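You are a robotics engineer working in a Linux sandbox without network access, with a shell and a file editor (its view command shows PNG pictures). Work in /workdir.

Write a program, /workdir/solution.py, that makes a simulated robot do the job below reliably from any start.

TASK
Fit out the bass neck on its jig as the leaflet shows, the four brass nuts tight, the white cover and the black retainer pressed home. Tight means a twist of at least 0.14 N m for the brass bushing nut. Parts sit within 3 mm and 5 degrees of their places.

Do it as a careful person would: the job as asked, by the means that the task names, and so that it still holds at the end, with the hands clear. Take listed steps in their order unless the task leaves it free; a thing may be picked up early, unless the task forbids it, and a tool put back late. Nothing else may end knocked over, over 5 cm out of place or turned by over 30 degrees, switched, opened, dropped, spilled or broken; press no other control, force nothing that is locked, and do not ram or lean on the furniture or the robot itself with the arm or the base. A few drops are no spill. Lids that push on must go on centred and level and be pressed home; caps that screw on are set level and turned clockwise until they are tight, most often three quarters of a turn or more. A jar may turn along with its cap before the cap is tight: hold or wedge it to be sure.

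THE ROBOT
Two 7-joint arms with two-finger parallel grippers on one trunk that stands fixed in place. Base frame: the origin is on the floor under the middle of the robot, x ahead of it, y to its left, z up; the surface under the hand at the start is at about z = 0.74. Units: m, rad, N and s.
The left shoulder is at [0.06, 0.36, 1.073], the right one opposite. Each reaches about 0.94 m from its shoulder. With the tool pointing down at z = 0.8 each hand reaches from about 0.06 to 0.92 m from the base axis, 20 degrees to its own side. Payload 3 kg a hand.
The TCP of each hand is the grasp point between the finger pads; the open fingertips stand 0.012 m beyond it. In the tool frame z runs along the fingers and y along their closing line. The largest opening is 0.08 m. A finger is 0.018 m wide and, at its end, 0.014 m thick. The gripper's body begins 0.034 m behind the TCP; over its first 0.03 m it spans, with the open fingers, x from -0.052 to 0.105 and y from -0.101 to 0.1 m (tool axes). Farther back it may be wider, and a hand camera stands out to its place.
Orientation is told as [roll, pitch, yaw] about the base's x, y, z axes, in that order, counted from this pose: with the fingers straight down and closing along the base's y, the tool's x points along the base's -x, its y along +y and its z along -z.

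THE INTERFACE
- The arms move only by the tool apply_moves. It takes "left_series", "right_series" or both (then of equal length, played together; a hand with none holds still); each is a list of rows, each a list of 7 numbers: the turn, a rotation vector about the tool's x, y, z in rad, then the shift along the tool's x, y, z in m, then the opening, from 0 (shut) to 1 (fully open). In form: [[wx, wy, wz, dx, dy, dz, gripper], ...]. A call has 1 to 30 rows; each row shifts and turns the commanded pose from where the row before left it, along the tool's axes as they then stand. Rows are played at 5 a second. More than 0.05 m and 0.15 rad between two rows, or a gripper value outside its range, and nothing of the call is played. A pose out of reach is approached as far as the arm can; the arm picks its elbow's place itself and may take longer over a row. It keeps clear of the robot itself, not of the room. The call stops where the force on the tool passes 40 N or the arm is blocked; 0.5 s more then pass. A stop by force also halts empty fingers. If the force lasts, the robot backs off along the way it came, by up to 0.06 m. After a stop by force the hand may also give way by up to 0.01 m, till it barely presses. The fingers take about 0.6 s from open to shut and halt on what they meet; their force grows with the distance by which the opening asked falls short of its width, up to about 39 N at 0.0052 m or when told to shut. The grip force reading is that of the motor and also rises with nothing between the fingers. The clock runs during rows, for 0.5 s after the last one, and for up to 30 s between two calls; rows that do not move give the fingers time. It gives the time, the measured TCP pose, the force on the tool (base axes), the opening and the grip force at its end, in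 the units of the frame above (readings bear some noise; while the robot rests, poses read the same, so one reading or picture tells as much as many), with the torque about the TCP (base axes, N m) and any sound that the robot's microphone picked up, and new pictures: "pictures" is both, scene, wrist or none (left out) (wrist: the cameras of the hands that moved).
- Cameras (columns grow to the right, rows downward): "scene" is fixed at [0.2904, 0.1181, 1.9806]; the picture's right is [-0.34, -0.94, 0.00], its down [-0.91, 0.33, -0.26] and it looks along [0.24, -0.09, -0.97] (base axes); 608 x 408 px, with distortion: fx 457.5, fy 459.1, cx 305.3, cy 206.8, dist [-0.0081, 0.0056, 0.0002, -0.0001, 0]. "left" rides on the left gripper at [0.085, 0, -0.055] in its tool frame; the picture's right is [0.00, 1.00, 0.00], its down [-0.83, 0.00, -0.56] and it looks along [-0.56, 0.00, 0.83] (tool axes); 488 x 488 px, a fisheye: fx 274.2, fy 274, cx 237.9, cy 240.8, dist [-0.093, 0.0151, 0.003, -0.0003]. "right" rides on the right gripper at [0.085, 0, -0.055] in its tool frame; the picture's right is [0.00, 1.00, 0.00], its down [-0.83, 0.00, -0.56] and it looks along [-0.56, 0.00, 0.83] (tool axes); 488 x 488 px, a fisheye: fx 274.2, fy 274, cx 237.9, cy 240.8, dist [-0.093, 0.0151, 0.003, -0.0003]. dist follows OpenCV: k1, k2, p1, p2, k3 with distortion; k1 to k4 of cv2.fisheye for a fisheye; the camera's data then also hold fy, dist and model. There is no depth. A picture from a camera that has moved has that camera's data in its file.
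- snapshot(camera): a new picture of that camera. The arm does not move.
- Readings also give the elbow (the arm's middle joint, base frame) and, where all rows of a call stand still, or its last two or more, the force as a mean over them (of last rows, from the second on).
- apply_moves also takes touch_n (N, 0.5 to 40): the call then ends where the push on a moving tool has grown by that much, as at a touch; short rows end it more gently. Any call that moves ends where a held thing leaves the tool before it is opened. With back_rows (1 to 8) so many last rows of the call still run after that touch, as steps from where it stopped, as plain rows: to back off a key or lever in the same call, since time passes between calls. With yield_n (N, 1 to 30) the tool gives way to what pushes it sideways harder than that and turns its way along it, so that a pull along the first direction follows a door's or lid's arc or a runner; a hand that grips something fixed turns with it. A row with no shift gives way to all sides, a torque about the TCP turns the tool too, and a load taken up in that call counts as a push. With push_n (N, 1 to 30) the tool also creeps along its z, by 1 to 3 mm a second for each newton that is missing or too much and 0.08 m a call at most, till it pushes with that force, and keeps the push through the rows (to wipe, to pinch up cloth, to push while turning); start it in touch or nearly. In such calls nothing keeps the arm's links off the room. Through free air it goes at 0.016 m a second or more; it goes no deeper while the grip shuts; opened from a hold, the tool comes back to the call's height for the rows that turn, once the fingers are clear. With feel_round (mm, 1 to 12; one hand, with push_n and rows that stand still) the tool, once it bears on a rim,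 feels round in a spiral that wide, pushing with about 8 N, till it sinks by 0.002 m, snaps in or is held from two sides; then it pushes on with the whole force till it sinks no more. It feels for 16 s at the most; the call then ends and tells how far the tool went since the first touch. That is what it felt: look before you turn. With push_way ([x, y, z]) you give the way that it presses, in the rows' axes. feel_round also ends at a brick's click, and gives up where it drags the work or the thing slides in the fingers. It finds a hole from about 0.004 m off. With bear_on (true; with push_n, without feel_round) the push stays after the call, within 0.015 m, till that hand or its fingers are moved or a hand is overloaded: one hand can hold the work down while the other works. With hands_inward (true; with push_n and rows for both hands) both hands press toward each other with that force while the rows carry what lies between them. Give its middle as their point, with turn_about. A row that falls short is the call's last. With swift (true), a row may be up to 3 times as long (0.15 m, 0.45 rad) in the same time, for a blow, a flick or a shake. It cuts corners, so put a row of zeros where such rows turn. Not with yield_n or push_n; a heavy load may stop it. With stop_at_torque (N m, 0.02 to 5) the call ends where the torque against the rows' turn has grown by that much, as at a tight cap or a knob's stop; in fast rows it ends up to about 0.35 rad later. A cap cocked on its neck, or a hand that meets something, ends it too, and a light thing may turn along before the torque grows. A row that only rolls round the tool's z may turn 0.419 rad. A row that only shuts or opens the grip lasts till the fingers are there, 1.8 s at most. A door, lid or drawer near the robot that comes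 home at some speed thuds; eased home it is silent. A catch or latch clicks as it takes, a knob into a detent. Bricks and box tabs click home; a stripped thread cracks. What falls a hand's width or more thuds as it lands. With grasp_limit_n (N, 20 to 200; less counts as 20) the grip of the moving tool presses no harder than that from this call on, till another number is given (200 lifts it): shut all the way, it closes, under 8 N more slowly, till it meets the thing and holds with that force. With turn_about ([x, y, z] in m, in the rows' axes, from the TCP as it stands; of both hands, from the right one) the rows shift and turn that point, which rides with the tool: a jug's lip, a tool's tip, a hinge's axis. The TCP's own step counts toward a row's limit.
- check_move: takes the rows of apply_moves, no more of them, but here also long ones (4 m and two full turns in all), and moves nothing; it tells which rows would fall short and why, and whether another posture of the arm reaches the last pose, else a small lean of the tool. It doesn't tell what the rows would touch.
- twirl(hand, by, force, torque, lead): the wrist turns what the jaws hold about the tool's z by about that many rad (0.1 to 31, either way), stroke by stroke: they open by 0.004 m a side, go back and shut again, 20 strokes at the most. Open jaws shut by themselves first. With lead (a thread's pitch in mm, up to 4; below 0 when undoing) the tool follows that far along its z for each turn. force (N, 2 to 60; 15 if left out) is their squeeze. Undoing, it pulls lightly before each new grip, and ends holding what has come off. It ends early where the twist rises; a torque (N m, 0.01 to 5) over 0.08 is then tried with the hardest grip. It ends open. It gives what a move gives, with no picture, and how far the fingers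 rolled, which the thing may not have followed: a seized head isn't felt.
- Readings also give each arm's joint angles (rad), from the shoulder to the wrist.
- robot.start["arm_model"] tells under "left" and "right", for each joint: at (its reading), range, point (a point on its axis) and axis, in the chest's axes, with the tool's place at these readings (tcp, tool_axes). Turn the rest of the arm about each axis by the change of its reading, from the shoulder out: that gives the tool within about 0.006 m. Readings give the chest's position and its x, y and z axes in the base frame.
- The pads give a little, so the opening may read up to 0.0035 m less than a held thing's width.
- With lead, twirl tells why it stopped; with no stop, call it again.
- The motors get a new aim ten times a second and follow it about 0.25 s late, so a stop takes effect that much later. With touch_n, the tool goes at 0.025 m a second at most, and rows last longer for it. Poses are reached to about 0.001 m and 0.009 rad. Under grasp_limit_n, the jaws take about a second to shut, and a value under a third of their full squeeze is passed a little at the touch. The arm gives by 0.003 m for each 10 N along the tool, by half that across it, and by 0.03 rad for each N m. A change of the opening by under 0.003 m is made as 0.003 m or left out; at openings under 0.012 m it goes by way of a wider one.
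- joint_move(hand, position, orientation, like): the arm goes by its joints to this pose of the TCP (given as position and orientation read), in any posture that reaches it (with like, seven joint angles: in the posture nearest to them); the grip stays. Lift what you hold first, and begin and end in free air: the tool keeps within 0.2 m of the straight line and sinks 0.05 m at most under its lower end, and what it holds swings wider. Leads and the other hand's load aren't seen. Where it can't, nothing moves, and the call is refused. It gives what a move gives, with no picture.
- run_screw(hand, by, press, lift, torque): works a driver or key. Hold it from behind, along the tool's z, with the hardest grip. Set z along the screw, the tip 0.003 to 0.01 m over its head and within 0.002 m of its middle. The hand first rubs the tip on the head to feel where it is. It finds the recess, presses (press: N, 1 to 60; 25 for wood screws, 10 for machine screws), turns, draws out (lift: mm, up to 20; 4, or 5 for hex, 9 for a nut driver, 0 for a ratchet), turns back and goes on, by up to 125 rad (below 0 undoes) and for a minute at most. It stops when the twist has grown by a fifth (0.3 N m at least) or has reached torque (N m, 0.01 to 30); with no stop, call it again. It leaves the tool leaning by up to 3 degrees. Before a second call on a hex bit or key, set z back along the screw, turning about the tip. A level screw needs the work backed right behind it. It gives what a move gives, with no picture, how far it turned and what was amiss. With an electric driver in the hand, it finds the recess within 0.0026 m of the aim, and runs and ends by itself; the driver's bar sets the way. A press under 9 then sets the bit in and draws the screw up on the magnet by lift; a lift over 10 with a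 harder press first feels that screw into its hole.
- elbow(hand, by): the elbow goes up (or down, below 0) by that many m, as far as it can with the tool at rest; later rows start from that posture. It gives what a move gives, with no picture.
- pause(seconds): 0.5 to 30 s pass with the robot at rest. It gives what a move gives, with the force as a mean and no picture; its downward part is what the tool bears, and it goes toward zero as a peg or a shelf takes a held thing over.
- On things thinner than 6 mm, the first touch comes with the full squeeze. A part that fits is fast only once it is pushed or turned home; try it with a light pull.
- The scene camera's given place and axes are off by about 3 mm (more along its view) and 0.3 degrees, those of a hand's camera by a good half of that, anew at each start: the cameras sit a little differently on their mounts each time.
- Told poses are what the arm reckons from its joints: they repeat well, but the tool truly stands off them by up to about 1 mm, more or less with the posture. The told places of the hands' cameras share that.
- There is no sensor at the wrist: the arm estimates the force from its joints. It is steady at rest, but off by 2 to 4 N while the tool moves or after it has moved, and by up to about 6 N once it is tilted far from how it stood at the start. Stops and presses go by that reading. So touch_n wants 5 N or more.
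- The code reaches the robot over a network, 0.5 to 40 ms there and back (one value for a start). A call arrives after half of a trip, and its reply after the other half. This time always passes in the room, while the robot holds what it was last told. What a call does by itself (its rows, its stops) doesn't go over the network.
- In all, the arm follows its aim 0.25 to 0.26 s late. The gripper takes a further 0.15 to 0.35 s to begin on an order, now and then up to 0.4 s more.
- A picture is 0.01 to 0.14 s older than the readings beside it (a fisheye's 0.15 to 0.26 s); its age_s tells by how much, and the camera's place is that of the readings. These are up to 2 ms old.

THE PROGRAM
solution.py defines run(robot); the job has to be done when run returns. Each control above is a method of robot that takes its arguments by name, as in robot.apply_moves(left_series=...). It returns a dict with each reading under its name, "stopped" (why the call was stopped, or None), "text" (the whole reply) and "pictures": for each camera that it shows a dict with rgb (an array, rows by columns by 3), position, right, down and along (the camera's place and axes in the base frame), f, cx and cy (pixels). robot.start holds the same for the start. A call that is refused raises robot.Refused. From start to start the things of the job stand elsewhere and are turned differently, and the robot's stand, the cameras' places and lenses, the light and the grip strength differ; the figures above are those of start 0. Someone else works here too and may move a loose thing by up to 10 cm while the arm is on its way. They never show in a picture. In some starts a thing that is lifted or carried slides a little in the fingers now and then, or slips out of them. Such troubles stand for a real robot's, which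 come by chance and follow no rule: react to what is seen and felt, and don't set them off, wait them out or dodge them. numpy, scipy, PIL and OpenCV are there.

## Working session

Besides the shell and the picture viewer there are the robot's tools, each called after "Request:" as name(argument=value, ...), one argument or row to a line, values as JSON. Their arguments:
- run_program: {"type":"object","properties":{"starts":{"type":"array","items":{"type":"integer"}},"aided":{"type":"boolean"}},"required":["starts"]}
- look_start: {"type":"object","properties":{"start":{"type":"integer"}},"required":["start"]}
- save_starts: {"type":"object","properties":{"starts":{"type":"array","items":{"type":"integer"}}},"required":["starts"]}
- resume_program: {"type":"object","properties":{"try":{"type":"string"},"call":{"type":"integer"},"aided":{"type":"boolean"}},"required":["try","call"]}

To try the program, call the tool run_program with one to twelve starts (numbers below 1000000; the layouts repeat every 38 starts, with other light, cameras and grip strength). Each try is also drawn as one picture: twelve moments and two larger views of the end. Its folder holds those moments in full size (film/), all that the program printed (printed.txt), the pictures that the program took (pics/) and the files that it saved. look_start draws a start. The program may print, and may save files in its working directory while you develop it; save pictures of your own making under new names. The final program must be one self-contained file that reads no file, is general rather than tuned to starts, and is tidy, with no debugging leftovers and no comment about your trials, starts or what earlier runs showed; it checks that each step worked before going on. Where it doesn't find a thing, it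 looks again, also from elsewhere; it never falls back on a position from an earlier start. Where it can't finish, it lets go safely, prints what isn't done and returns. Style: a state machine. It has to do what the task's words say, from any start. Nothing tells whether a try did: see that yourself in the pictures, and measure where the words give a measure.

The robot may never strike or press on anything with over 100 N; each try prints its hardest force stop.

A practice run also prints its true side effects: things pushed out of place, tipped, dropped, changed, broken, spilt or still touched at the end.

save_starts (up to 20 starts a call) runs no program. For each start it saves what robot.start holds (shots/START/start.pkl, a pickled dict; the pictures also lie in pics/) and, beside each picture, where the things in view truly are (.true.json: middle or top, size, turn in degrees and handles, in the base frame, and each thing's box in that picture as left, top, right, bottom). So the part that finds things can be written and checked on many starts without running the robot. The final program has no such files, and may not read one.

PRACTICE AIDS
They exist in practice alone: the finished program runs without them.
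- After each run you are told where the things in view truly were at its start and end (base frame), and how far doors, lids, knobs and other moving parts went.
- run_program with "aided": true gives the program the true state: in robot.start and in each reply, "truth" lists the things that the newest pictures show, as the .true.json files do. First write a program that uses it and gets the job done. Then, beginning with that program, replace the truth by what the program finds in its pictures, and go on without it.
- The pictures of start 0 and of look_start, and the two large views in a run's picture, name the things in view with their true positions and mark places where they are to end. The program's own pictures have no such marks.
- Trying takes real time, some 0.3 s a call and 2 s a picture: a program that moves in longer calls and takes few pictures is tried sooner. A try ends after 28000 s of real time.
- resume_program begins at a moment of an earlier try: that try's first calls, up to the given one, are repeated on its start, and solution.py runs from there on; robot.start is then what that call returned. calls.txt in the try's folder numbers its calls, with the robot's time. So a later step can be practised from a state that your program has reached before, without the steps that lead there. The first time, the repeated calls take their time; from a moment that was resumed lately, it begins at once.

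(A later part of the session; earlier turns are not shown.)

```bash
cd /workdir && wc -l src/*.py dev/*.py && cat dev/build.sh && cat src/a_geometry.py src/b_models.py
```

```text
   180 src/a_geometry.py
    42 src/b_models.py
   200 src/c_camera.py
   180 src/d_hand.py
   176 src/e_scene.py
   232 src/f_finder.py
   203 src/g_planner.py
   233 src/h_bench.py
   512 src/i_skills.py
   147 src/j_job.py
    29 dev/crop.py
    10 dev/d.py
    18 dev/e1.py
    47 dev/e2.py
    21 dev/e3.py
    67 dev/harness.py
    84 dev/lib.py
    12 dev/m1.py
    13 dev/m2.py
    49 dev/m3.py
    13 dev/m4.py
    27 dev/m5.py
    22 dev/m6.py
    12 dev/m7.py
    12 dev/m8.py
    13 dev/m9.py
    76 dev/metro.py
    10 dev/mont.py
    17 dev/names.py
    47 dev/p1.py
    15 dev/p2.py
    14 dev/r1.py
     9 dev/r2.py
    15 dev/r3.py
    11 dev/r4.py
    22 dev/r5.py
    24 dev/r6.py
    15 dev/t1.py
    13 dev/t2.py
    22 dev/t3.py
    19 dev/t4.py
    24 dev/t5.py
    12 dev/t6.py
    13 dev/tr.py
    81 dev/trace.py
    16 dev/v.py
    84 dev/x0.py
     9 dev/x1.py
    21 dev/x2.py
    32 dev/x3.py
    25 dev/x4.py
    30 dev/x5.py
    57 dev/x6.py
    31 dev/x7.py
    66 dev/xlib.py
  3384 total
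#!/bin/bash
# build.sh [dev files...] -> solution.py
cd /workdir; cat src/*.py > solution.py
if [ $# -gt 0 ]; then cat dev/harness.py >> solution.py; for f in "$@"; do cat dev/$f >> solution.py; done; fi
python3 -m py_compile solution.py && wc -l solution.py
import collections
import copy
import enum
import functools
import itertools
import math

import cv2
import numpy as np
from scipy import ndimage, optimize, spatial
from scipy.spatial.transform import Rotation

MM = 0.001
UP = np.array([0.0, 0.0, 1.0])
FINGERS_DOWN = np.diag([-1.0, 1.0, -1.0])


# ---------------------------------------------------------------- poses (4 x 4 matrices)

def turn(vector):
    return Rotation.from_rotvec(vector).as_matrix()


def turn_vector(matrix):
    return Rotation.from_matrix(matrix[:3, :3]).as_rotvec()


def pose(place=(0, 0, 0), axes=None, yaw=0.0):
    result = np.eye(4)
    result[:3, :3] = turn(UP * yaw) if axes is None else axes
    result[:3, 3] = place
    return result


def inverse(a):
    return pose(-a[:3, :3].T @ a[:3, 3], a[:3, :3].T)


def apply(a, points):
    return np.asarray(points, float) @ a[:3, :3].T + a[:3, 3]


def shifted(a, by):
    return pose(a[:3, 3] + by, a[:3, :3])


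def nudged(a, step):
    """The pose shifted by step[:3] and turned about its own origin by step[3:], both in outer axes."""
    return pose(a[:3, 3] + step[:3], turn(step[3:6]) @ a[:3, :3])


def step_between(a, b):
    """The step by which nudged() takes a to b."""
    return np.r_[b[:3, 3] - a[:3, 3], turn_vector(b[:3, :3] @ a[:3, :3].T)]


def gap(a, b):
    """Distance and angle between two poses."""
    return np.linalg.norm(a[:3, 3] - b[:3, 3]), np.linalg.norm(turn_vector(a[:3, :3].T @ b[:3, :3]))


def yaw_of(a):
    return np.arctan2(a[..., 1, 0] - a[..., 0, 1], a[..., 0, 0] + a[..., 1, 1])


def tilt_of(a):
    return math.acos(np.clip(a[2, 2], -1, 1))


def wrap(angle, period=2 * math.pi):
    return (angle + period / 2) % period - period / 2


def unit(vector):
    return vector / (np.linalg.norm(vector, axis=-1, keepdims=True) + 1e-12)


def turn_onto(a, b):
    """The least turn that takes the direction a to the direction b."""
    axis = np.cross(a, b)
    if np.linalg.norm(axis) < 1e-6:
        axis = 1e-9 * unit(np.cross(a, [0.0, 1.0, 0.0] if abs(a[1]) < 0.9 else [1.0, 0.0, 0.0]))
    return turn(axis / np.linalg.norm(axis) * math.atan2(np.linalg.norm(axis), a @ b))


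def pointing(yaw=0.0, pitch=0.0):
    """Tool axes with the fingers down, leant by pitch about their closing line and turned by yaw."""
    return turn(UP * yaw) @ turn([0, pitch, 0]) @ FINGERS_DOWN


# ---------------------------------------------------------------- shapes (drawn in mm, kept in m)

def box(length, width, x=0.0, y=0.0):
    return np.array([[-1, -1], [1, -1], [1, 1], [-1, 1]]) * [length / 2, width / 2] + [x, y]


def disc(diameter, x=0.0, y=0.0, sides=24):
    angles = (np.arange(sides) + 0.5) * 2 * math.pi / sides
    return np.c_[np.cos(angles), np.sin(angles)] * diameter / 2 + [x, y]


def mirrored(half):
    """A counter-clockwise outline from its half with y > 0, given with falling x."""
    half = np.array(half, float)
    return np.vstack([half, half[::-1] * [1, -1]])


class Shape:
    """A rigid thing made of upright prisms (outline, bottom, top), less the pits sunk into it."""

    def __init__(self, solids, pits=(), cell=0.2, spacing=1.5, creases=True):
        self.cell = cell * MM
        prisms = [(np.asarray(o, float) * MM, a * MM, b * MM, sign)
                  for group, sign in ((solids, 1), (pits, -1)) for o, a, b in group]
        self._paint(prisms)
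        self._trace(prisms, spacing * MM)
        self.sharp = creases & ((self.face_a * self.face_b).sum(1) < 0.7)
        self.solids = [np.vstack([np.c_[o, np.full(len(o), z)] for z in (a, b)]) for o, a, b, sign in prisms if sign > 0]
        self.corners = np.vstack(self.solids)
        self.middle = (self.corners.min(0) + self.corners.max(0)) / 2
        self.radius = np.linalg.norm(self.corners - self.middle, axis=1).max()

    def _paint(self, prisms):
        """Maps of the lowest and highest material over each cell, a little smaller than the thing."""
        flat = np.vstack([p[0] for p in prisms])
        self.origin = flat.min(0) - 3 * self.cell
        size = np.ceil((flat.max(0) - self.origin) / self.cell).astype(int) + 4
        self.low, self.high = np.full(size, np.inf), np.full(size, -np.inf)
        for outline, bottom, top, sign in prisms:
            mask = np.zeros(size, np.uint8)
            cv2.fillPoly(mask, [np.round((outline - self.origin)[:, ::-1] / self.cell * 16).astype(np.int32)], 1, shift=4)
            inside = (cv2.erode if sign > 0 else cv2.dilate)(mask, np.ones((3, 3), np.uint8)) > 0
            if sign > 0:
                self.low[inside] = np.minimum(self.low[inside], bottom)
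                self.high[inside] = np.maximum(self.high[inside], top)
            else:
                self.high[inside] = np.minimum(self.high[inside], bottom)

    def _trace(self, prisms, spacing):
        """Points along every edge, each with its direction and the normals of the two faces that meet there."""
        rows = []
        for index, (outline, bottom, top, sign) in enumerate(prisms):
            sides = np.c_[np.roll(outline, -1, 0) - outline, np.zeros(len(outline))]
            normals = sign * np.cross(unit(sides), UP)
            for k, (corner, side, normal) in enumerate(zip(outline, sides, normals)):
                count = max(1, int(np.linalg.norm(side) / spacing + 0.137))
                for share in (np.arange(count) + 0.5) / count:
                    place = np.r_[corner, 0] + share * side
                    rows.append((place + UP * top, unit(side), normal, UP, index))
                    rows.append((place + UP * bottom, unit(side), normal, -sign * UP, index))
                count = int((top - bottom) / spacing + 0.137) if sign > 0 else 0
                for share in (np.arange(count) + 0.5) / count:
                    rows.append((np.r_[corner, bottom + share * (top - bottom)], UP, normal, normals[k - 1], index))
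        self.points, self.ways, self.face_a, self.face_b, self.owner = (np.array(c) for c in zip(*rows))

    def holds(self, points):
        """Which of these points (own frame) lie in the material."""
        index = np.rint((points[..., :2] - self.origin) / self.cell).astype(int)
        i, j = np.clip(index[..., 0], 0, self.low.shape[0] - 1), np.clip(index[..., 1], 0, self.low.shape[1] - 1)
        return (points[..., 2] > self.low[i, j] + 0.1 * MM) & (points[..., 2] < self.high[i, j] - 0.1 * MM)

    def filling(self, count):
        """Points spread evenly through the material."""
        points = np.random.default_rng(0).uniform(self.corners.min(0), self.corners.max(0), (40 * count, 3))
        return points[self.holds(points)][:count]

    def hides(self, points, eye):
        """Which of these points the thing hides from the eye (all in its own frame)."""
        ways = unit(eye - points)
        entry = np.maximum(((self.middle - points) * ways).sum(1) - self.radius, 0)
        steps = np.r_[np.arange(0.5, 6, 0.5), np.arange(6, 30, 1.0), np.arange(30, 80, 2.0)] * MM
        steps = steps[steps < 2 * self.radius]
        return self.holds(points[:, None] + ways[:, None] * (entry[:, None] + steps)[..., None]).any(1)

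    def seen_from(self, eye):
        """Indices of the edge points that show from the eye (own frame)."""
        sight = eye - self.points
        front_a, front_b = (sight * self.face_a).sum(1) > 0, (sight * self.face_b).sum(1) > 0
        index = np.nonzero((front_a != front_b) | (front_a & front_b & self.sharp))[0]
        return index[~self.hides(self.points[index], eye)]


# ---------------------------------------------------------------- the kit

TABLE = 0.740
PLATE_TOP = TABLE + 35.5 * MM
POCKET_FLOOR = TABLE + 30 * MM
HEAD_TOP = TABLE + 58 * MM
BOARD_TOP = TABLE + 8 * MM
POSTS = [(32.5, 24), (32.5, -24), (-32.5, 24), (-32.5, -24)]

# Jig and neck: the origin lies between the four posts, on the top face; x points to the headstock's tip.
PLATE = Shape([(box(115, 90), -5.5, 0)], [(box(28.6, 25.6, x, y), -5.5, 0) for x, y in POSTS], cell=0.3, spacing=3)
HEADSTOCK = mirrored([(76, 0.1), (78.4, 4.5), (80, 11), (80, 19.4), (77.3, 27.7), (71.3, 35.5), (63.7, 40), (53, 42.2),
                      (-50, 42.5), (-57.6, 42.1), (-65.2, 40), (-72.8, 36.2), (-80.3, 31.5), (-87.9, 25.8),
                      (-94, 22.1), (-101.6, 20.8), (-106.9, 20.6)])
SLOT_X, SLOT_FLOOR, COVER_X = -115.1, 5.2, -76.9
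HEAD = Shape([(HEADSTOCK, -14, 0), (box(4.7, 40.4, SLOT_X + 5.3), 0, 10.7),
              (mirrored([(-107.5, 20.2), (-200, 21.9)]), 2, SLOT_FLOOR), (mirrored([(SLOT_X - 3, 20.3), (-200, 21.9)]), 2, 10.7)],
             [(disc(14.8, x, y), -14, 0) for x, y in POSTS] + [(disc(5.7, sides=12), -8, 0), (disc(7.4, COVER_X, sides=12), -0.5, 0)]
             + [(disc(3.7, COVER_X + x, sides=8), -8, 0) for x in (-11.1, 11.1)], cell=0.3, spacing=2)
NECK = Shape([(HEADSTOCK, -14, 0), (mirrored([(-107.5, 20.2), (-150, 21)]), -14, 10.7),
              (mirrored([(-150, 21), (-667, 30.5)]), -14, 12)], cell=1, spacing=6)
JIG_BASE = Shape([(box(700, 120, -272.5), -35.5, -18)], cell=2, spacing=50)
CRADLE = Shape([(box(32, 86, -590), -18, 30)], cell=2, spacing=50)

# The parts board: the origin lies in the middle of its top face. The leaflet's lies at the right end of its foot.
BOARD = Shape([(box(219.7, 169.6), -8, 0), (box(30, 30, -70, 52), 0, 11.5), (box(36, 11, 0, 52), 0, 8)]
              + [(box(4.5, 24, x, 52), 0, 5) for x in (65.5, 75.5)] + [(box(9, 29, x, -55), 0, 8) for x in (-78, -26, 26, 78)],
              cell=0.5, spacing=4)
LEAFLET = Shape([(box(440, 200 - 0.4 * z, -215, 100 + 0.2 * z), 0, z + 10) for z in range(0, 290, 10)], cell=10, spacing=500)

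# Loose parts: the origin lies on the main axis, at the bottom.
MACHINE_HEAD = Shape([(box(20, 22), 0, 1.2), (box(23.6, 26), 1.2, 14.1), (disc(13.7), 14.1, 36), (disc(8.9), 36, 53.4),
                      (box(22, 4.2, 22.5), 9.6, 11.6), (mirrored([(57.8, 10.4), (52, 13.8), (46.1, 14.3), (33.5, 5.1)]), 10, 11.6)],
                     creases=False)
WASHER = Shape([(disc(22.6, sides=36), 0, 1.5)], [(disc(14.7), 0, 1.5)])
NUT = Shape([(disc(19 / math.cos(math.pi / 6), sides=6), 0, 8)], [(disc(14), 0, 8)], spacing=1.2)
BONE = Shape([(box(40, 5), 0, 11.2)], spacing=1.2)
COVER = Shape([(mirrored([(20.2, 2.6), (18.7, 4.5), (2.3, 9.05), (-17.8, 10.8), (-19.9, 8.7)]), 6.7, 9.8)]
              + [(disc(3.2, x, sides=8), 0, 6.7) for x in (-11, 11)], spacing=1.2)
RETAINER = Shape([(disc(4.9, sides=16), 0, 8.6), (disc(9), 8.6, 14.6), (disc(18.8, sides=32), 14.6, 19.5)], spacing=1.2)
```

```bash
cd /workdir && cat src/c_camera.py
```

```text
# ---------------------------------------------------------------- pictures

CAMERA_SEAT = pose([0.085, 0, -0.055], np.c_[[0, 1, 0], unit(np.array([-0.125, 0, -0.085])), unit(np.array([-0.085, 0, 0.125]))])


def finger_boxes(width):
    """The pads and the upper fingers as (low, high) corners in the tool's frame."""
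    half = width / 2 / MM
    one = np.array([((-9, half, -8), (9, half + 14, 12)), ((-10, half + 5, -16), (10, half + 20, -8)),
                    ((-10.5, half + 8, -34), (10.5, half + 27, -16))])
    return np.vstack([one, np.sort(one * [1, -1, 1], 1)]) * MM


# The palm, the box on its back, the camera and the wrist.
BODY_BOXES = np.array([((-19, -102, -105), (19, 102, -34)), ((-52, -17, -81), (-19, 17, -45)),
                       ((72, -14, -85), (107, 14, -50)), ((-48, -48, -210), (48, 48, -100))]) * MM


class Picture:
    """A picture of a hand's camera, with the camera's and the tool's place when it was taken."""

    def __init__(self, shot, width, mount, tint):
        self.rgb, self.tint = shot["rgb"].astype(np.float32), tint
        self.focal, self.centre = np.array([shot["f"], shot["fy"]]), np.array([shot["cx"], shot["cy"]])
        self.bend = np.array(shot["dist"], float)
        axes = Rotation.from_matrix(np.c_[shot["right"], shot["down"], shot["along"]]).as_matrix()
        self.told = pose(shot["position"], axes)
        self.place, self.tool, self.width = self.told @ mount, self.told @ inverse(CAMERA_SEAT), width

    @property
    def eye(self):
        return self.place[:3, 3]

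    def tones(self):
        """Lightness, warmth and greenness of each pixel, as logarithms, with the table's grey at zero."""
        levels = np.log((cv2.GaussianBlur(self.rgb, (0, 0), 0.7) + 10) / self.tint).astype(np.float32)
        return cv2.transform(levels, np.array([[1 / 3, 1 / 3, 1 / 3], [1, 0, -1], [-0.5, 1, -0.5]]))

    def edge_maps(self):
        """For eight directions of the normal, how clear an edge lies near each pixel."""
        smooth = cv2.GaussianBlur(self.rgb, (0, 0), 0.8)
        across, down = (cv2.Sobel(smooth, cv2.CV_32F, k, 1 - k) / 8 for k in (1, 0))
        uu, vv, uv = (across ** 2).sum(2), (down ** 2).sum(2), (across * down).sum(2)
        angle, power = 0.5 * np.arctan2(2 * uv, uu - vv), np.hypot(uu - vv, 2 * uv)
        clear = power / (power + (2 + 0.04 * smooth.mean(2)) ** 2)
        clear *= power / (cv2.dilate(power, np.ones((3, 3), np.uint8)) + 1e-6)
        maps = [cv2.dilate(clear * np.cos(angle - k * math.pi / 8) ** 6, np.ones((3, 3), np.uint8)) for k in range(8)]
        return np.array([cv2.GaussianBlur(one, (0, 0), 0.9) for one in maps])

    def from_tool(self):
        """The same picture with all places given in the tool's frame."""
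        other = copy.copy(self)
        other.place, other.tool = inverse(self.tool) @ self.place, np.eye(4)
        return other

    def project(self, points):
        local = (points - self.eye) @ self.place[:3, :3]
        radius = np.hypot(local[..., 0], local[..., 1]) + 1e-12
        angle = np.arctan2(radius, local[..., 2])
        bent = angle * np.polyval(np.r_[self.bend[::-1], 1], np.minimum(angle, 1.3) ** 2)
        return local[..., :2] * (bent / radius)[..., None] * self.focal + self.centre

    def rays(self, pixels):
        flat = (np.asarray(pixels, float) - self.centre) / self.focal
        bent = np.linalg.norm(flat, axis=-1, keepdims=True) + 1e-12
        angles = np.linspace(0, 1.5, 600)
        angle = np.interp(bent, angles * np.polyval(np.r_[self.bend[::-1], 1], np.minimum(angles, 1.3) ** 2), angles)
        return np.concatenate([flat / bent * np.sin(angle), np.cos(angle)], -1) @ self.place[:3, :3].T

    def on_level(self, pixels, height):
        rays = self.rays(pixels)
        return self.eye + rays * (height - self.eye[2]) / np.minimum(rays[..., 2:], -1e-3)

    def sample(self, pixels, image=None, how=cv2.INTER_LINEAR):
        pixels = np.asarray(pixels, np.float32)
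        count = pixels.size // 2
        table = np.resize(pixels, (-(-count // 1024), 1024, 2))
        image = self.rgb if image is None else image
        values = cv2.remap(image, table, None, how, borderMode=cv2.BORDER_REPLICATE)
        return values.reshape((-1,) + image.shape[2:])[:count].reshape(pixels.shape[:-1] + image.shape[2:])

    def shows(self, points, pixels=None):
        """Which points lie in the picture and are not hidden by the hand."""
        pixels = self.project(points) if pixels is None else pixels
        size = np.array(self.rgb.shape[1::-1])
        seen = (pixels > 5).all(-1) & (pixels < size - 6).all(-1) & (np.linalg.norm(pixels - self.centre, axis=-1) < 265)
        back = inverse(self.tool)
        eye = apply(back, self.eye)
        rate = 1 / (apply(back, points) - eye + 1e-12)
        for low, high in [*finger_boxes(self.width), BODY_BOXES[0]]:
            a, b = (low - 1.2 * MM - eye) * rate, (high + 1.2 * MM - eye) * rate
            enter, leave = np.minimum(a, b).max(-1), np.maximum(a, b).min(-1)
            seen &= ~((enter < leave) & (enter < 1) & (leave > 0))
        return seen


# ---------------------------------------------------------------- fitting a shape's edges to pictures

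def visible_edges(shape, place, picture, terrain=None):
    """Edge points of the placed shape that show: their indices, pixels and normals in the picture."""
    index = shape.seen_from(apply(inverse(place), picture.eye))
    points = apply(place, shape.points[index])
    pixels = picture.project(points)
    seen = picture.shows(points, pixels)
    if terrain:
        seen &= ~terrain.hides(points, picture.eye)
    index, pixels = index[seen], pixels[seen]
    along = unit(picture.project(apply(place, shape.points[index] + 0.1 * MM * shape.ways[index])) - pixels)
    return index, pixels, along[:, ::-1] * [1, -1]


def nearest_edges(picture, pixels, normals, reach):
    """How far along each normal the best edge lies (pixels), and how clear it is (0 to 1)."""
    steps = np.arange(-reach - 1, reach + 1.01, 0.5)
    lanes = np.array([-1, 0, 1])[:, None] * (normals[:, ::-1] * [1, -1])[:, None, None]
    spots = pixels[:, None, None] + steps[:, None, None] * normals[:, None, None] + lanes
    colours = picture.sample(spots, how=cv2.INTER_CUBIC).mean(2)
    slope = np.linalg.norm(colours[:, 2:] - colours[:, :-2], axis=2)
    peak = np.zeros(slope.shape, bool)
    peak[:, 1:-1] = (slope[:, 1:-1] >= slope[:, 2:]) & (slope[:, 1:-1] >= slope[:, :-2])
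    floor = 2.5 + 0.04 * colours.mean((1, 2))
    worth = peak * np.sqrt(slope) * np.exp(-(steps[1:-1] / reach) ** 2)
    row, best = np.arange(len(pixels)), np.clip(worth.argmax(1), 1, len(steps) - 4)
    before, top, after = (slope[row, best + k] for k in (-1, 0, 1))
    offset = steps[best + 1] + 0.25 * np.clip((before - after) / np.minimum(before - 2 * top + after, -1e-6), -2, 2)
    return offset, peak[row, best] * top ** 2 / (top ** 2 + floor ** 2)


Fit = collections.namedtuple("Fit", "place support count firmness")


def fit(shape, guess, pictures, slack, reaches=(5, 3, 2, 1.5), terrain=None):
    """Moves the shape from the guess till its edges lie on those of the pictures.

    slack tells how far each of the six parts of a step may plausibly go. The result's support is the share of
    the visible edges that were found, its firmness the information that the pictures give about the step.
    """
    place, prior = guess, np.diag(1 / np.maximum(slack, 1e-6) ** 2)
    support, count, firmness = 0.0, 0, np.zeros((6, 6))
    for reach in reaches:
        found = []
        for picture in pictures:
            index, pixels, normals = visible_edges(shape, place, picture, terrain)
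            if len(index):
                offset, clear = nearest_edges(picture, pixels, normals, reach)
                points = apply(place, shape.points[index])
                pull = np.stack([((picture.project(points + 1e-5 * axis) - pixels) * normals).sum(1) / 1e-5
                                 for axis in np.eye(3)], 1)
                found.append((np.c_[pull, np.cross(points - place[:3, 3], pull)], offset, clear))
        if not found:
            return Fit(place, 0.0, 0, firmness)
        rates, offset, clear = (np.concatenate(part) for part in zip(*found))
        drift, step = step_between(guess, place), np.zeros(6)
        for width in (reach, 0.5 * reach, 0.3 * reach, 0.3 * reach):
            weight = clear / (1 + ((offset - rates @ step) / width) ** 2)
            firmness = rates.T @ (weight[:, None] * rates)
            step = np.linalg.solve(firmness + prior, rates.T @ (weight * offset) - prior @ drift)
        place = nudged(place, step)
        support, count = float(np.mean(clear * np.exp(-((offset - rates @ step) / 0.9) ** 2))), len(offset)
    return Fit(place, support, count, firmness)


def slack(flat=0.0, height=0.0, lean=0.0, spin=0.0):
    """Plausible errors, in mm and degrees, as the six parts of a step."""
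    return np.r_[np.array([flat, flat, height]) * MM, np.radians([lean, lean, spin])]


def calibrate(pictures, plate):
    """The plate's pose and the camera's true seat on its mount, from one hand's pictures of the plate; or None."""
    posture, guess, x = np.diag(slack(0.4, 0.4, 0.08, 0.08) ** 2), plate, np.zeros(9)

    def unpack(x):
        return nudged(guess, np.r_[x[:2], 0, 0, 0, x[2]]), nudged(np.eye(4), x[3:])

    def misfit(x, sightings):
        plate, mount = unpack(x)
        parts = [root @ step_between(plate, told @ mount @ relative) for told, relative, root in sightings]
        return np.concatenate(parts + [x[3:] / slack(2.5, 2.5, 0.2, 0.2)])

    for widest in (10, 5, 3):
        sightings = []
        for picture in pictures:
            fits = [fit(PLATE, shifted(plate, UP * height), [picture], slack(4, 3, 0.1, 1.5), np.geomspace(widest, 1.5, 5))
                    for height in (0, -2.5 * MM)]
            seen = max(fits, key=lambda one: one.support)
            if seen.support > 0.4 and seen.count > 60:
                firmness = seen.firmness @ np.linalg.inv(np.eye(6) + posture @ seen.firmness)
                root = np.linalg.cholesky((firmness + firmness.T) / 2 + 1e-6 * np.eye(6)).T
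                sightings.append((picture.told, inverse(picture.place) @ seen.place, root))
        if len(sightings) < 3:
            return None
        x = optimize.least_squares(misfit, x, x_scale=MM, loss="soft_l1", args=(sightings,)).x
        plate, mount = unpack(x)
        for picture in pictures:
            picture.place = picture.told @ mount
    return plate, mount
```

```bash
cd /workdir && cat src/d_hand.py
```

```text
# ---------------------------------------------------------------- the robot

class Trouble(Exception):
    """A step did not work out."""


class Rig:
    """The robot with its two hands and its newest readings."""

    def __init__(self, robot):
        self.robot, self.reading = robot, robot.start
        self.left, self.right = Hand(self, "left"), Hand(self, "right")
        self.hands = (self.right, self.left)

    def other(self, hand):
        return self.left if hand is self.right else self.right

    def play(self, series, pictures="none", **options):
        """Plays each hand's rows; tells whether they ran to their end."""
        length = max(len(rows) for rows in series.values())
        for first in range(0, length, 30):
            last = min(first + 30, length)
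            parts = {hand.side + "_series": (rows + [[0.0] * 6 + rows[-1][6:]] * length)[first:last]
                     for hand, rows in series.items()}
            self.reading = self.robot.apply_moves(pictures=pictures if last == length else "none", **parts, **options)
            if self.reading["stopped"]:
                for hand in series:
                    hand.aim = hand.pose
                return False
        return True

    def go(self, targets, speed=0.24, rest=0, **options):
        """Moves the hands to their targets together; tells whether they got there without a stop."""
        count = max(hand.rows_needed(hand.aim, target, speed) for hand, target in targets.items())
        series = {hand: hand.rows(hand.aim, target, count) + [hand.row()] * rest for hand, target in targets.items()}
        return self.play(series, **options) and all([hand.arrive(target) for hand, target in targets.items()])


class Hand:
    """One arm with its gripper and camera. aim is the pose that its motors are taken to aim at."""

    def __init__(self, rig, side):
        self.rig, self.side, self.sign = rig, side, 1 if side == "left" else -1
        self.shoulder = np.array([0.06, 0.36 * self.sign, 1.073])
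        self.parking = pose([0.38, 0.55 * self.sign, 1.05], pointing())
        self.mount, self.bias, self.tint = np.eye(4), np.zeros(6), None
        self.aim, self.opening = self.pose, self.width

    def read(self, name):
        return self.rig.reading[f"{self.side}_{name}"]

    @property
    def pose(self):
        axes = Rotation.from_euler("xyz", self.read("orientation")).as_matrix() @ FINGERS_DOWN
        return nudged(pose(self.read("position"), axes), self.bias)

    @property
    def width(self):
        return self.read("width")

    @property
    def is_parked(self):
        return gap(self.aim, self.parking)[0] < 20 * MM

    def bearing(self, tools):
        return np.arctan2(tools[..., 1, 3] - self.shoulder[1], tools[..., 0, 3] - self.shoulder[0])

    def wrist(self, tools):
        """How far the last joint stands from the middle of its range at these poses."""
        return wrap(yaw_of(tools[..., :3, :3] @ FINGERS_DOWN) - self.bearing(tools) + self.sign * math.pi / 4)

    def spare_reach(self, tools):
        """How much farther the arm could stretch at these poses."""
        way = tools[..., :3, 2]
        arm = tools[..., :3, 3] - 0.21 * way - self.shoulder
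        return 0.719 - np.hypot((arm * way).sum(-1), np.linalg.norm(np.cross(arm, way), axis=-1) - 0.088)

    def strain(self, tools):
        """How awkward these poses are for the arm; infinite where it cannot take them."""
        lean, bearing, spare = np.arccos(np.clip(-tools[..., 2, 2], -1, 1)), self.bearing(tools), self.spare_reach(tools)
        sideways = tools[..., 1, 2] * np.cos(bearing) - tools[..., 0, 2] * np.sin(bearing)
        wrist = np.abs(self.wrist(tools)) + 0.8 * np.abs(sideways)
        cost = 1.5 * lean + 0.05 * wrist + np.maximum(wrist - 2, 0) + np.maximum(1 - spare / (30 * MM), 0)
        return np.where((lean < 1.1) & (wrist < 2.65) & (spare > 6 * MM), cost, np.inf)

    def drawn_in(self, tool, by):
        """The pose, moved level toward the shoulder."""
        return shifted(tool, by * unit((self.shoulder - tool[:3, 3]) * [1, 1, 0]))

    def swing(self, start, end):
        """The turn from one pose to the other: about the vertical, the way that the wrist allows, and the rest."""
        yaw = self.wrist(end) - self.wrist(start) + self.bearing(end) - self.bearing(start)
        return yaw, turn_vector(start[:3, :3].T @ turn(-UP * yaw) @ end[:3, :3])

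    def rows_needed(self, start, end, speed):
        yaw, rest = self.swing(start, end)
        return max(1, math.ceil(gap(start, end)[0] * 5 / speed), math.ceil((abs(yaw) + np.linalg.norm(rest)) / 0.145))

    def between(self, start, end, count):
        """The poses that cut the way from start to end into so many steps."""
        yaw, rest = self.swing(start, end)
        return [pose(start[:3, 3] + share * (end - start)[:3, 3], turn(UP * yaw * share) @ start[:3, :3] @ turn(rest * share))
                for share in np.linspace(0, 1, count + 1)]

    def row(self, roll=0.0, ahead=0.0):
        return [0.0, 0.0, float(roll), 0.0, 0.0, float(ahead), float(np.clip(self.opening / 0.08, 0, 1))]

    def rows(self, start, end, count):
        steps = [inverse(a) @ b for a, b in itertools.pairwise(self.between(start, end, count))]
        return [turn_vector(step).tolist() + step[:3, 3].tolist() + self.row()[6:] for step in steps]

    def arrive(self, target):
        """Takes in where the tool has come to rest; tells whether that is at the target."""
        far, turned = gap(self.pose, target)
        near = far < 8 * MM and turned < 0.08
        self.aim = nudged(target, 0.4 * step_between(target, self.pose)) if near else self.pose
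        return near

    def go(self, target, speed=0.24, **options):
        return self.rig.go({self: target}, speed, **options)

    def follow(self, stations, speed=0.24, rest=0, **options):
        """Moves through several poses in one go, with a short halt at each corner."""
        rows = []
        for start, end in itertools.pairwise([self.aim] + stations):
            rows += [self.row()] * bool(rows) + self.rows(start, end, self.rows_needed(start, end, speed))
        return self.rig.play({self: rows + [self.row()] * rest}, **options) and self.arrive(stations[-1])

    def land(self, target, tolerance):
        """Comes to the target, anew if need be, till the tool stands within the tolerance sideways."""
        arrived = self.go(target, 0.08, rest=1)
        for _ in range(5):
            miss = step_between(target, self.pose)
            if not arrived or np.linalg.norm(miss[:2]) < tolerance and np.linalg.norm(miss[3:]) < 0.012:
                break
            arrived = self.follow([shifted(target, np.array([1.5, 1.5, 3]) * MM), target], rest=1)
        return arrived

    def ease_to(self, target, force=7):
        """Moves gently till the tool is at the target or bears on something; tells how far short it stays."""
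        way = unit((target - self.pose)[:3, 3])
        for _ in range(3):
            before = self.pose
            if self.go(target, 0.025, touch_n=force) or min(gap(self.pose, target)[0], gap(self.pose, before)[0]) < 2.5 * MM:
                break
        return (target - self.pose)[:3, 3] @ way

    def push_down(self, force, rows, **options):
        """Plays the rows while pressing straight down with that force."""
        self.rig.play({self: rows}, push_n=force, push_way=(-self.pose[2, :3]).tolist(), **options)
        self.aim = self.pose

    def roll(self, angle, step, ahead=0.0, **options):
        """Turns the last joint (clockwise seen from the wrist) in rows of that step; tells whether nothing stopped it."""
        count = max(1, math.ceil(abs(angle) / step))
        done = self.rig.play({self: [self.row(angle / count, ahead / count)] * count}, **options)
        self.aim = self.pose
        return done

    def set_opening(self, width, **options):
        self.opening = width
        return self.rig.play({self: [self.row()]}, **options)

    def look(self):
        """A picture of the hand's camera, whose told place also shows how far the tool's reading is off."""
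        self.rig.play({self: [self.row()]}, pictures="wrist")
        shot = self.rig.reading["pictures"][self.side]
        self.tint = table_tint(shot["rgb"]) if self.tint is None else self.tint
        picture = Picture(shot, self.width, self.mount, self.tint)
        change = step_between(self.pose, picture.tool)
        self.bias, self.aim = self.bias + change, nudged(self.aim, change)
        return picture


def camera_on(spot, distance, yaw=0.0, pitch=0.0):
    """The tool's pose at which its camera looks straight at the spot."""
    axes = pointing(yaw, pitch)
    return pose(spot - axes @ (CAMERA_SEAT[:3, 3] + distance * CAMERA_SEAT[:3, 2]), axes)
```

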